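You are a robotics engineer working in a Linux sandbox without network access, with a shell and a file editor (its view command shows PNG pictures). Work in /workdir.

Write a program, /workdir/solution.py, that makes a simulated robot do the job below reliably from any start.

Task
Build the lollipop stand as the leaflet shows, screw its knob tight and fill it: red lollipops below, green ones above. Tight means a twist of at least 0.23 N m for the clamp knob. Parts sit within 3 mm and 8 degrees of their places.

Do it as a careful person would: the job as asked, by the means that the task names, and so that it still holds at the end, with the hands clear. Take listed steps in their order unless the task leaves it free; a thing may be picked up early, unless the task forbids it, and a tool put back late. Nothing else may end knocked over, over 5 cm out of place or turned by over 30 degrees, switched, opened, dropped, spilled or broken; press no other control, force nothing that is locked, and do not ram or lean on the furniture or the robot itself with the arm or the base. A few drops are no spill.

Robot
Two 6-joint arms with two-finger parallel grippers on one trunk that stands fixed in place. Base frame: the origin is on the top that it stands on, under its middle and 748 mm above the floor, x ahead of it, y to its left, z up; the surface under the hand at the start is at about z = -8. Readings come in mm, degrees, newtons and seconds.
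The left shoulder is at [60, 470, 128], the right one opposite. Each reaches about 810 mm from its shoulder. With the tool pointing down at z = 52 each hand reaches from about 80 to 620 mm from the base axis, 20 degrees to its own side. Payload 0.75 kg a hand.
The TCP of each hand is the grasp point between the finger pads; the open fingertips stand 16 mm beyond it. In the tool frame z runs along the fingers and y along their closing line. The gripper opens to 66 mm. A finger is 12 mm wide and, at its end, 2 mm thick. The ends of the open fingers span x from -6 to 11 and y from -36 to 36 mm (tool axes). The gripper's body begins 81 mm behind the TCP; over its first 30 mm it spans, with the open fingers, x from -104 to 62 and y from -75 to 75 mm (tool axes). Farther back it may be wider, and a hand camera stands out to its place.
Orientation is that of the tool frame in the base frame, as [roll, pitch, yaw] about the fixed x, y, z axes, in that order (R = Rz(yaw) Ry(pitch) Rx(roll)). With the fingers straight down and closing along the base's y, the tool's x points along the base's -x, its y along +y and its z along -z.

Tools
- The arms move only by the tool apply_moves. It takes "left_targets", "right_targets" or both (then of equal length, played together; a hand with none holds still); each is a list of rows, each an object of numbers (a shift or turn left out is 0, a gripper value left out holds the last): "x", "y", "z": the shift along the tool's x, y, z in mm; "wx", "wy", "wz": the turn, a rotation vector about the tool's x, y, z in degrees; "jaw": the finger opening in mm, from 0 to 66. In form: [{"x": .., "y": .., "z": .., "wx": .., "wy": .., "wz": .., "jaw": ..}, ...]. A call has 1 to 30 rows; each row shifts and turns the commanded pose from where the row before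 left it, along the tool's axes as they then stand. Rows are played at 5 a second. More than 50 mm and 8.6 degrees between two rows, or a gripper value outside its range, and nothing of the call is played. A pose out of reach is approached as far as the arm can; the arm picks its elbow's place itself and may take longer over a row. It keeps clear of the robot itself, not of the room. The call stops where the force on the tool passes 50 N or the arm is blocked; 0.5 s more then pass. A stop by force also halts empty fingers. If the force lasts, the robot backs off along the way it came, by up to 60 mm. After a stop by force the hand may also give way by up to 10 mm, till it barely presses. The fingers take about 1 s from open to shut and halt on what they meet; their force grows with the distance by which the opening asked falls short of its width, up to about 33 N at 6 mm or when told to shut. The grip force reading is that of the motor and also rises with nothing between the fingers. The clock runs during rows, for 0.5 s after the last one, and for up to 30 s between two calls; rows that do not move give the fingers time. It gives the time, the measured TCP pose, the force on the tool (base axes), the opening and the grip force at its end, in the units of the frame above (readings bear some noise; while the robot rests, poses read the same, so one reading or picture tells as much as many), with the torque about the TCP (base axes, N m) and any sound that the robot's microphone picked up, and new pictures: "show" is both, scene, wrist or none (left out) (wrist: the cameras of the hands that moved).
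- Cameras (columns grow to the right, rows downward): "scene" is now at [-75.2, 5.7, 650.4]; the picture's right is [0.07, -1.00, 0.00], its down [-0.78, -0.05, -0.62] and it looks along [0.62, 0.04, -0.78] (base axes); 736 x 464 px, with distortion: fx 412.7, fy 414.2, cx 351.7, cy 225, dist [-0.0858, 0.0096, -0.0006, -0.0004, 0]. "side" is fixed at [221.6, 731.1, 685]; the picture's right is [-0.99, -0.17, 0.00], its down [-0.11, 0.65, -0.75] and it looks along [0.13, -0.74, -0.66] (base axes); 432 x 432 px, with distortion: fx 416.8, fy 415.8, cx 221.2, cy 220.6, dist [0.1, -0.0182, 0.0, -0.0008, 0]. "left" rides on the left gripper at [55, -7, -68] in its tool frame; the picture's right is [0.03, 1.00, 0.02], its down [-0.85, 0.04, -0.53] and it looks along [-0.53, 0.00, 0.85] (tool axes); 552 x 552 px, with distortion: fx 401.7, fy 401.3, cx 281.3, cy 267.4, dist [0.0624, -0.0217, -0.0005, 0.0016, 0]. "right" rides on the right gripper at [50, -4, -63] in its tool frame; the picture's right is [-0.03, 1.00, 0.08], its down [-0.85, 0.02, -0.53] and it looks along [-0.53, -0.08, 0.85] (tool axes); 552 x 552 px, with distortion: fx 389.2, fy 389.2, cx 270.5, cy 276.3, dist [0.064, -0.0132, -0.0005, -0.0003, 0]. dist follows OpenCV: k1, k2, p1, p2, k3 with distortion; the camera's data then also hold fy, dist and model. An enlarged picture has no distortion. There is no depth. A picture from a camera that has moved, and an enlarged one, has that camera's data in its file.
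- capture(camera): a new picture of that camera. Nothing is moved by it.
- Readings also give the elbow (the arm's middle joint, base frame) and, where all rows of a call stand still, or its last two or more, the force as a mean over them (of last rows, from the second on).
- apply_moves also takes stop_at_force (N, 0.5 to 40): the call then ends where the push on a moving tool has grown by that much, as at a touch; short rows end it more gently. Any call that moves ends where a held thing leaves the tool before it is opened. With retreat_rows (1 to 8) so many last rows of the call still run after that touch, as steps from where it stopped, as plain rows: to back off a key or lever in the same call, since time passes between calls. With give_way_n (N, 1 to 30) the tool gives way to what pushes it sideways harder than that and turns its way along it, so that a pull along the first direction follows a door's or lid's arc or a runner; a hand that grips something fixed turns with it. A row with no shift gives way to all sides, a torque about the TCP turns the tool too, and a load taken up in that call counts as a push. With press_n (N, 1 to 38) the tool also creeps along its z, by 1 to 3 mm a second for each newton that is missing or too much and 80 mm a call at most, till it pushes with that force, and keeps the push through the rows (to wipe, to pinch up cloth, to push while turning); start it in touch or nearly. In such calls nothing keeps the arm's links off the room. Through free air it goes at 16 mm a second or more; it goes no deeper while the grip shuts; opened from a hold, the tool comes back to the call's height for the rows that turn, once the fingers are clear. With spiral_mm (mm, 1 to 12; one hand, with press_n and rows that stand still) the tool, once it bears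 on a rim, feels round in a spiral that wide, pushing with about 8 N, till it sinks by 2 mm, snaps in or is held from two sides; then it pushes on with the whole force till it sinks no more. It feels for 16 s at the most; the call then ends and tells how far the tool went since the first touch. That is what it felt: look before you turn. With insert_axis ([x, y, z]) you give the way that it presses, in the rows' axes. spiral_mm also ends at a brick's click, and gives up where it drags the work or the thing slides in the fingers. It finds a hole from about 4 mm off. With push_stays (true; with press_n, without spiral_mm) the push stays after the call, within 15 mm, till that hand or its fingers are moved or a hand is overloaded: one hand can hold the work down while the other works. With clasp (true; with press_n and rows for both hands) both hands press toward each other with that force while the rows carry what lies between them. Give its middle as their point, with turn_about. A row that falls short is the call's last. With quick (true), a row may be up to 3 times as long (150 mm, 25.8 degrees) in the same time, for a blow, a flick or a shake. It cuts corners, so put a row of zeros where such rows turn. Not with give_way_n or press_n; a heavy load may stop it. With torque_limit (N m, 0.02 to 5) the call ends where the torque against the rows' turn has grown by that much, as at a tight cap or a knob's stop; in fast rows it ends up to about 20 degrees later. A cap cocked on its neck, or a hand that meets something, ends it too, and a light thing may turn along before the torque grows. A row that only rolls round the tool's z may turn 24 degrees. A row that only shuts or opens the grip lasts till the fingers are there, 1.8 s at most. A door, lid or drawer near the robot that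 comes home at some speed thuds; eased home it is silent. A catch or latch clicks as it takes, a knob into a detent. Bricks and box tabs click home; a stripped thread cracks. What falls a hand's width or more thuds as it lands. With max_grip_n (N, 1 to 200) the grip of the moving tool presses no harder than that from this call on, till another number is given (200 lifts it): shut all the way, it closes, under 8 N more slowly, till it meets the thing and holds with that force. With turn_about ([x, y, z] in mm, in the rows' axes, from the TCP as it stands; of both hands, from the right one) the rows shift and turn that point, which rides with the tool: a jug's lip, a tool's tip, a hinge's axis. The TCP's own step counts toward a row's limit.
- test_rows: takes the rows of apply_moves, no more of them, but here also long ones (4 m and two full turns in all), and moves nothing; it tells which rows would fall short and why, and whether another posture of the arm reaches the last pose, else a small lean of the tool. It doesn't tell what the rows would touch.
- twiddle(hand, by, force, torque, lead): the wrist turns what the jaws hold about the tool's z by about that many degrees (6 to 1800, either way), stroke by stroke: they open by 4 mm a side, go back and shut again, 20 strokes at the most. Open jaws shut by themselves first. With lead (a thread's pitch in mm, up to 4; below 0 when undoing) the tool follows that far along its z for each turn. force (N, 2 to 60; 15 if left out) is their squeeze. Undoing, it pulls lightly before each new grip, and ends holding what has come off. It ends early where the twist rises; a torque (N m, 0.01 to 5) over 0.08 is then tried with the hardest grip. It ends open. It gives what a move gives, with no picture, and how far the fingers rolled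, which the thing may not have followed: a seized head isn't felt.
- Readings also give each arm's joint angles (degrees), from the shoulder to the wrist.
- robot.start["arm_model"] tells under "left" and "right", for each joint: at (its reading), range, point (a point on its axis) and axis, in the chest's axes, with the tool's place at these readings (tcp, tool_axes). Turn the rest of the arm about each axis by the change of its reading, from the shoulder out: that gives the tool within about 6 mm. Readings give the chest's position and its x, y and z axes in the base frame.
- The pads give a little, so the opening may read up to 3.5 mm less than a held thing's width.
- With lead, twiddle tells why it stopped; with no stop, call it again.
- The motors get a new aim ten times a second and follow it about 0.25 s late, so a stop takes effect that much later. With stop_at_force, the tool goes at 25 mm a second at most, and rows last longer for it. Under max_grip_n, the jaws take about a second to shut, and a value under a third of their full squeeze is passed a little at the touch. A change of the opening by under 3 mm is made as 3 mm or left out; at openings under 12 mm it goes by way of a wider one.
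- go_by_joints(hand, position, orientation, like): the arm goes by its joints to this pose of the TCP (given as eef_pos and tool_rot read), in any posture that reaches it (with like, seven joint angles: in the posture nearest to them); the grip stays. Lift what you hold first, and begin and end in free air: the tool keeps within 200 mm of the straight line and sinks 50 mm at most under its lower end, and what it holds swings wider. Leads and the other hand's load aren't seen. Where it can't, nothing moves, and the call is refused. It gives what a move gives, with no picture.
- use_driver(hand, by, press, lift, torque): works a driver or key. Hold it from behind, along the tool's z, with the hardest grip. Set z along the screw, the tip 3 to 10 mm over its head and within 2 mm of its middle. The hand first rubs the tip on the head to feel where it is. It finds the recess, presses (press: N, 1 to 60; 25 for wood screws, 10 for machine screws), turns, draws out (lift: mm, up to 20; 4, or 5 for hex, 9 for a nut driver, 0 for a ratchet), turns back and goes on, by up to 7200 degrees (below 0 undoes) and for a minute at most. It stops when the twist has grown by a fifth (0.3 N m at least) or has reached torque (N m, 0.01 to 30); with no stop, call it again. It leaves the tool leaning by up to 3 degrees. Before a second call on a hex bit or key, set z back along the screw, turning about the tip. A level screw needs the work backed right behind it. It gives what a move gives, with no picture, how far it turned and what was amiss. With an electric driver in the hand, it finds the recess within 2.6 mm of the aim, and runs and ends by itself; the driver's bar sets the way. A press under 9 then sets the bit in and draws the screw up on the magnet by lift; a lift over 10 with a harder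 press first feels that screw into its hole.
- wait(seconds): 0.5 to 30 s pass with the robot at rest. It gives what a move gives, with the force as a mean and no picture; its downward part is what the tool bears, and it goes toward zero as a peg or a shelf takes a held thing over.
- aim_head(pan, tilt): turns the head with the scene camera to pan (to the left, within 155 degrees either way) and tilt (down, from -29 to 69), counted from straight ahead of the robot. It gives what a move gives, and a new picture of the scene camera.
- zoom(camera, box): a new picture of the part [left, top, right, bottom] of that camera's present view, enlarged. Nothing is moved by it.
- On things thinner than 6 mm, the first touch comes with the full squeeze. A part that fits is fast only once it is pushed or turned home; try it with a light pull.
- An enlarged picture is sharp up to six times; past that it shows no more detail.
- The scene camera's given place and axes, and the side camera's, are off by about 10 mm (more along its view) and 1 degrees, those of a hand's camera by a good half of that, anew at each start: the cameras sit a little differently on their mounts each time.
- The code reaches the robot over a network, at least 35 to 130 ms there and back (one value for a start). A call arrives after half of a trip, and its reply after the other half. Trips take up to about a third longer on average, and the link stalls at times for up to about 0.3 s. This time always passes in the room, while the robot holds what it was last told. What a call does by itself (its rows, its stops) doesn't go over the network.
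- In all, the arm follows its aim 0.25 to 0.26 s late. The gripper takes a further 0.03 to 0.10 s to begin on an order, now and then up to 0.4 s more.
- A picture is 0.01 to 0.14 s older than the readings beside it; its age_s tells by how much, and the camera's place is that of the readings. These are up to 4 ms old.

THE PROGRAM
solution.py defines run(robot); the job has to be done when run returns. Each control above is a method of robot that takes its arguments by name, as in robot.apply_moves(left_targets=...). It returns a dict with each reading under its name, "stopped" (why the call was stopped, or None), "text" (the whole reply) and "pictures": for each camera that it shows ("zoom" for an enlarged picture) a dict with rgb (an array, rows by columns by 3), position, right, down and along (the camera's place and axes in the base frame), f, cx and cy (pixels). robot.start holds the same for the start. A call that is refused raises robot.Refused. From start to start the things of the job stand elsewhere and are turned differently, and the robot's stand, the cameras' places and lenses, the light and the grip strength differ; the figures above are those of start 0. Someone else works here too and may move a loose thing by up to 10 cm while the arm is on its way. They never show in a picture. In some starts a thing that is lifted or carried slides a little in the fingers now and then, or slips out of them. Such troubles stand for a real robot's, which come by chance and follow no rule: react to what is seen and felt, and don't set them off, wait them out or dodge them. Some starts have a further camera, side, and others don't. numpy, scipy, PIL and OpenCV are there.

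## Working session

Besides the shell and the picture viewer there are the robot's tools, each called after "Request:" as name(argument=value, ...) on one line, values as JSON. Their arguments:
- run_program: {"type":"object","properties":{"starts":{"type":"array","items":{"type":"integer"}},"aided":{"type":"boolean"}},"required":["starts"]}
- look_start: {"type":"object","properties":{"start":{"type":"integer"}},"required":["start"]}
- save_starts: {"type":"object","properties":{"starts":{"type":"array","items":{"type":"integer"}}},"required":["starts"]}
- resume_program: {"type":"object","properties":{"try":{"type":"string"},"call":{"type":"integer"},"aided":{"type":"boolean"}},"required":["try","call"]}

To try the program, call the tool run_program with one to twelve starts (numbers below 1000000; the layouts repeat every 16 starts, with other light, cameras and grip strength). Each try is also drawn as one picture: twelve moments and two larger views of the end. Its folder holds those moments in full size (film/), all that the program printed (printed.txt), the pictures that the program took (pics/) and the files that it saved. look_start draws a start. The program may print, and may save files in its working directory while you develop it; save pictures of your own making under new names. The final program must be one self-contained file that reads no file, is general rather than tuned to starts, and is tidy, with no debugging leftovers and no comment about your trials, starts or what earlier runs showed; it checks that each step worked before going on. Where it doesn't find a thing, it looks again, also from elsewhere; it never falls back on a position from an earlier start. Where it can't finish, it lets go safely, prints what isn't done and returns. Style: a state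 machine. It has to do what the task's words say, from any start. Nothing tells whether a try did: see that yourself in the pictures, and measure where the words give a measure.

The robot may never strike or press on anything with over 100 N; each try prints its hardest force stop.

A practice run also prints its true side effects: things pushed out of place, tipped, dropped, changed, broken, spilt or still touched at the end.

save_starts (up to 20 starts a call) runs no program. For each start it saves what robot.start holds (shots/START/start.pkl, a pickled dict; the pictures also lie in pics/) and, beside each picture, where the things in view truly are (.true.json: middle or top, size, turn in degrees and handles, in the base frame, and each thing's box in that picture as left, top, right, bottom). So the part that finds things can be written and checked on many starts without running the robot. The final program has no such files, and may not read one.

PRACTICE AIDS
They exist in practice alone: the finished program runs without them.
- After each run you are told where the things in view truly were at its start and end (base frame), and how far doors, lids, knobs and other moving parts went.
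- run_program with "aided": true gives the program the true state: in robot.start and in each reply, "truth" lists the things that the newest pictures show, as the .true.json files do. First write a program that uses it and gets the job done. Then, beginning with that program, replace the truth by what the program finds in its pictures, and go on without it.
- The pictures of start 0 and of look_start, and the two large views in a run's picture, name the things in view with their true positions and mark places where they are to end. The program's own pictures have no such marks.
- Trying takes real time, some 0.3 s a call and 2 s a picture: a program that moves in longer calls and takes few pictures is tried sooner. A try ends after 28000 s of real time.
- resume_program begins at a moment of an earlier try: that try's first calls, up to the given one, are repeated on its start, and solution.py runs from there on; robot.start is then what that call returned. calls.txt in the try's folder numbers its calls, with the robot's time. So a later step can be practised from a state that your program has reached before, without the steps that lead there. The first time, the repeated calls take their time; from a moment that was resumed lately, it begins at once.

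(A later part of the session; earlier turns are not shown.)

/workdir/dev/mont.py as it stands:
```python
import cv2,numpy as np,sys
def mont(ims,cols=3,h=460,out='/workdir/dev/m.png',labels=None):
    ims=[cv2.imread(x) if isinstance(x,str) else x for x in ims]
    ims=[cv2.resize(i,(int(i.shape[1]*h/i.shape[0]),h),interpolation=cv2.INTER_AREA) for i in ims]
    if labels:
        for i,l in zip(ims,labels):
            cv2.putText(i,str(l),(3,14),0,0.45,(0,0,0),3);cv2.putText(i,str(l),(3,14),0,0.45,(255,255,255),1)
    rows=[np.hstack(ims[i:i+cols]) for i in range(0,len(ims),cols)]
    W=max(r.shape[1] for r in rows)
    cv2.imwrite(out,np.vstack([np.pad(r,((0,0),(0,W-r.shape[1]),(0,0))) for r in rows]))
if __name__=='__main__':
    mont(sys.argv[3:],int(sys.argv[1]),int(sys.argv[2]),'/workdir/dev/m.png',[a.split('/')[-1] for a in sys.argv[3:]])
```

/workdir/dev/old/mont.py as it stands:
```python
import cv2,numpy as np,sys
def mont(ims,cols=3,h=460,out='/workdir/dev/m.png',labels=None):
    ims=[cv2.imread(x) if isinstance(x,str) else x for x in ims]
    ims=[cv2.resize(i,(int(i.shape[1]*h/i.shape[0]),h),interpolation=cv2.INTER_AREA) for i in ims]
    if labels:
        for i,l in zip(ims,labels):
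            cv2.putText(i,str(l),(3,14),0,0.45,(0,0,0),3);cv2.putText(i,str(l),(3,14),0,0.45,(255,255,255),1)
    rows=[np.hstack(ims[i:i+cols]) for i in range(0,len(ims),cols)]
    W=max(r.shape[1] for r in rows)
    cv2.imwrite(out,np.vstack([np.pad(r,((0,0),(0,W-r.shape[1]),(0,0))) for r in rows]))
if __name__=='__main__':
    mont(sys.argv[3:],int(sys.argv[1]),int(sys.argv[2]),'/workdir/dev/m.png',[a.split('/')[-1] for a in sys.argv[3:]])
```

View /workdir/dev/m.png

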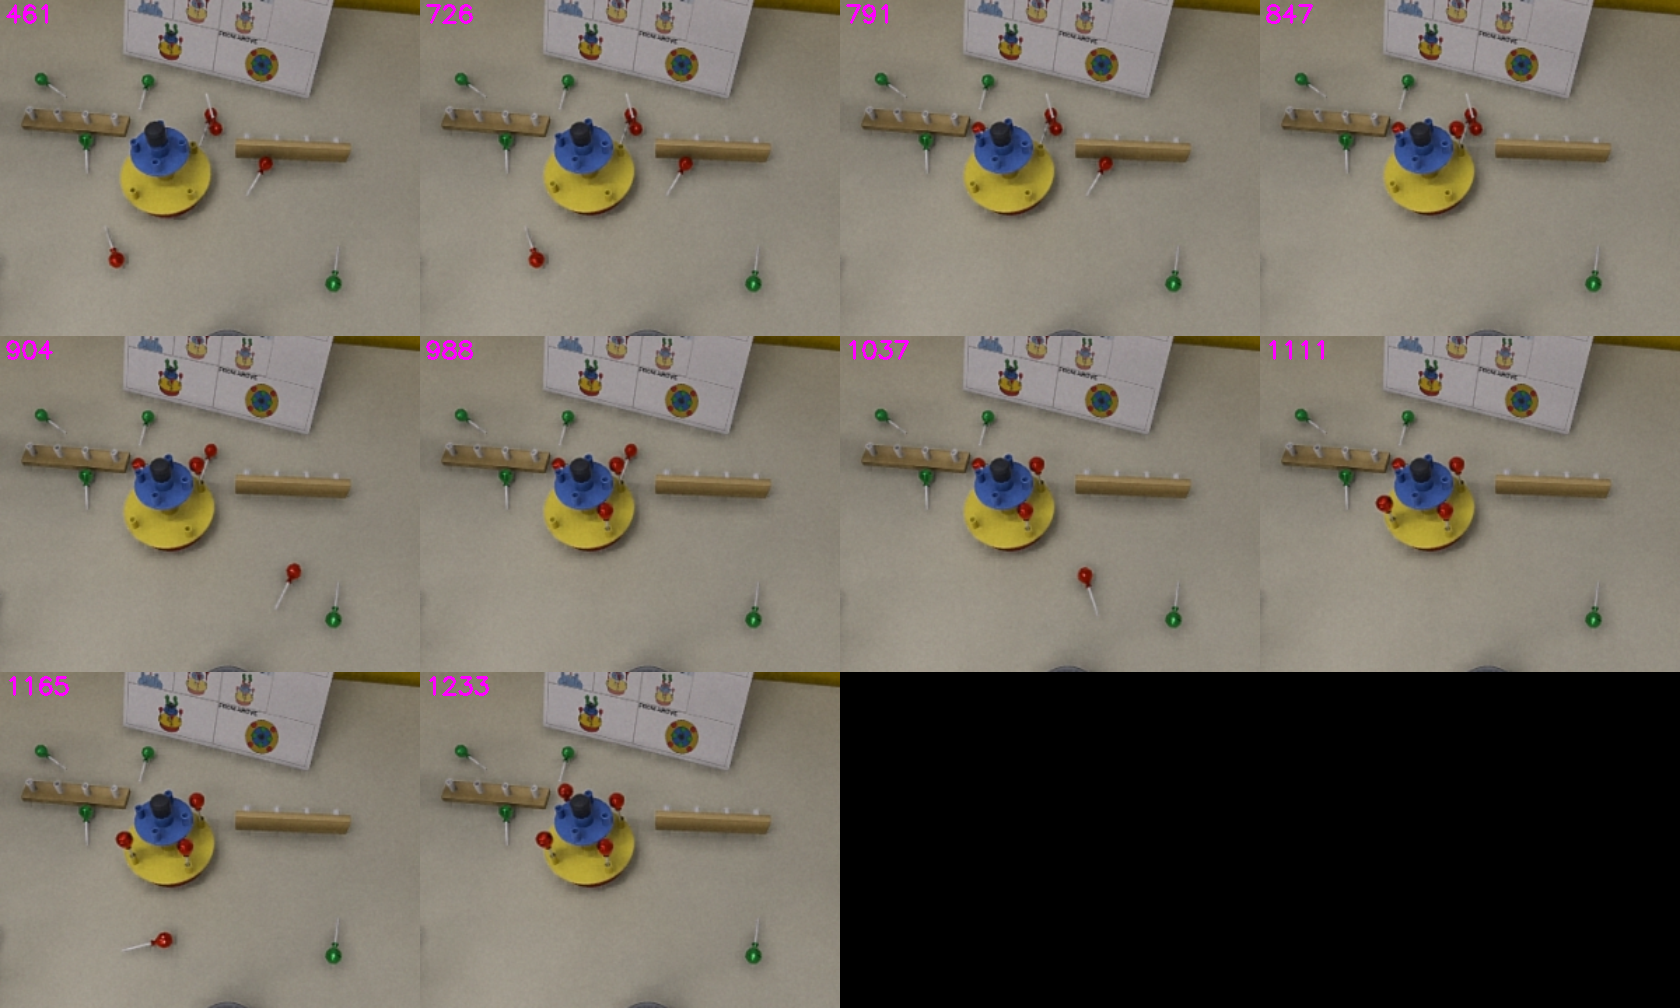

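```bash
cd /workdir/dev; p=../runs/082_start225/pics; python mont.py 4 420 $p/775_zoom.png $p/780_zoom.png $p/783_zoom.png $p/1123_zoom.png; cd /workdir; cmp solution.py dev/final_c.py && echo tested-build; python -m py_compile solution.py && echo compiles; grep -nE "DEV|trace\(|open\(|pickle|imwrite|truth|start [0-9]" solution.py; head -30 solution.py; rm -rf __pycache__
```

```text
tested-build
compiles
"""Builds the lollipop stand, screws its knob tight and fills it with lollipops.

The robot first calibrates its joints and cameras on the lollipop heads.  It then keeps a
model of the table, in which every thing is a few convex solids.  The same solids are fitted
to the pictures, tell what hides what, and keep the arms clear.  The class Job at the end of
the file is the state machine.  Lengths are in mm, angles in radians, poses 4 x 4 matrices.
"""
import copy
import functools
import itertools
import math
from collections import Counter, namedtuple

import cv2
import numpy as np
from numpy.linalg import inv, norm
from scipy.optimize import nnls
from scipy.spatial import ConvexHull
from scipy.spatial.transform import Rotation

DEG = math.pi / 180
X, Y, Z = np.eye(3)
RANDOM = np.random.default_rng(0)


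class Setback(Exception):
    """A step did not work."""


# ---------------------------------------------------------------------------- geometry
```

View /workdir/dev/m.png

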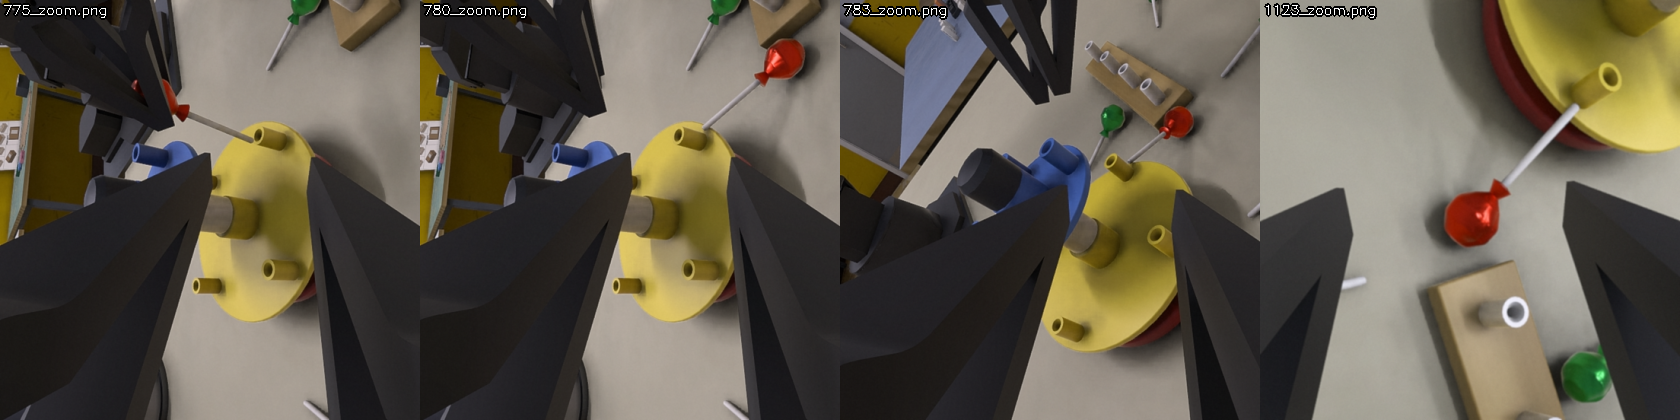

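```bash
cd /workdir; cmp solution.py runs/082_start230/solution.py && echo "solution.py is the build that was tried"; grep -h "twist of" runs/082_*/printed.txt | sort | uniq -c; grep -v -e "twist of" -e "built, tight" runs/082_*/printed.txt | cut -c10-
```

```text
solution.py is the build that was tried
      1 The knob is tight with a twist of 0.37 N m.
      2 The knob is tight with a twist of 0.38 N m.
      2 The knob is tight with a twist of 0.39 N m.
      4 The knob is tight with a twist of 0.40 N m.
      1 The knob is tight with a twist of 0.41 N m.
      1 The knob is tight with a twist of 0.44 N m.
start221/printed.txt:Setback in pick: the sleeve is no longer where it was
start223/printed.txt:Setback in pick: the small tier is no longer where it was
start225/printed.txt:Setback in insert: the left fingers no longer feel the red
start225/printed.txt:The red has slipped out of the fingers.
start225/printed.txt:Setback in verify: the red is not to be seen at its seat
start225/printed.txt:Setback in insert: the right fingers no longer feel the red
start225/printed.txt:The red has slipped out of the fingers.
start225/printed.txt:Setback in insert: the left fingers no longer feel the green
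start225/printed.txt:The green has slipped out of the fingers.
start225/printed.txt:Setback in insert: the right fingers no longer feel the green
start225/printed.txt:The green has slipped out of the fingers.
start226/printed.txt:The red has slid in the fingers.
start229/printed.txt:The knob has slid in the fingers.
start229/printed.txt:The knob has slid in the fingers.
start229/printed.txt:The knob did not go home.
start229/printed.txt:Setback in insert: the left fingers no longer feel the green
start229/printed.txt:The green has slipped out of the fingers.
start230/printed.txt:Setback in pick: the left arm cannot go straight there
```

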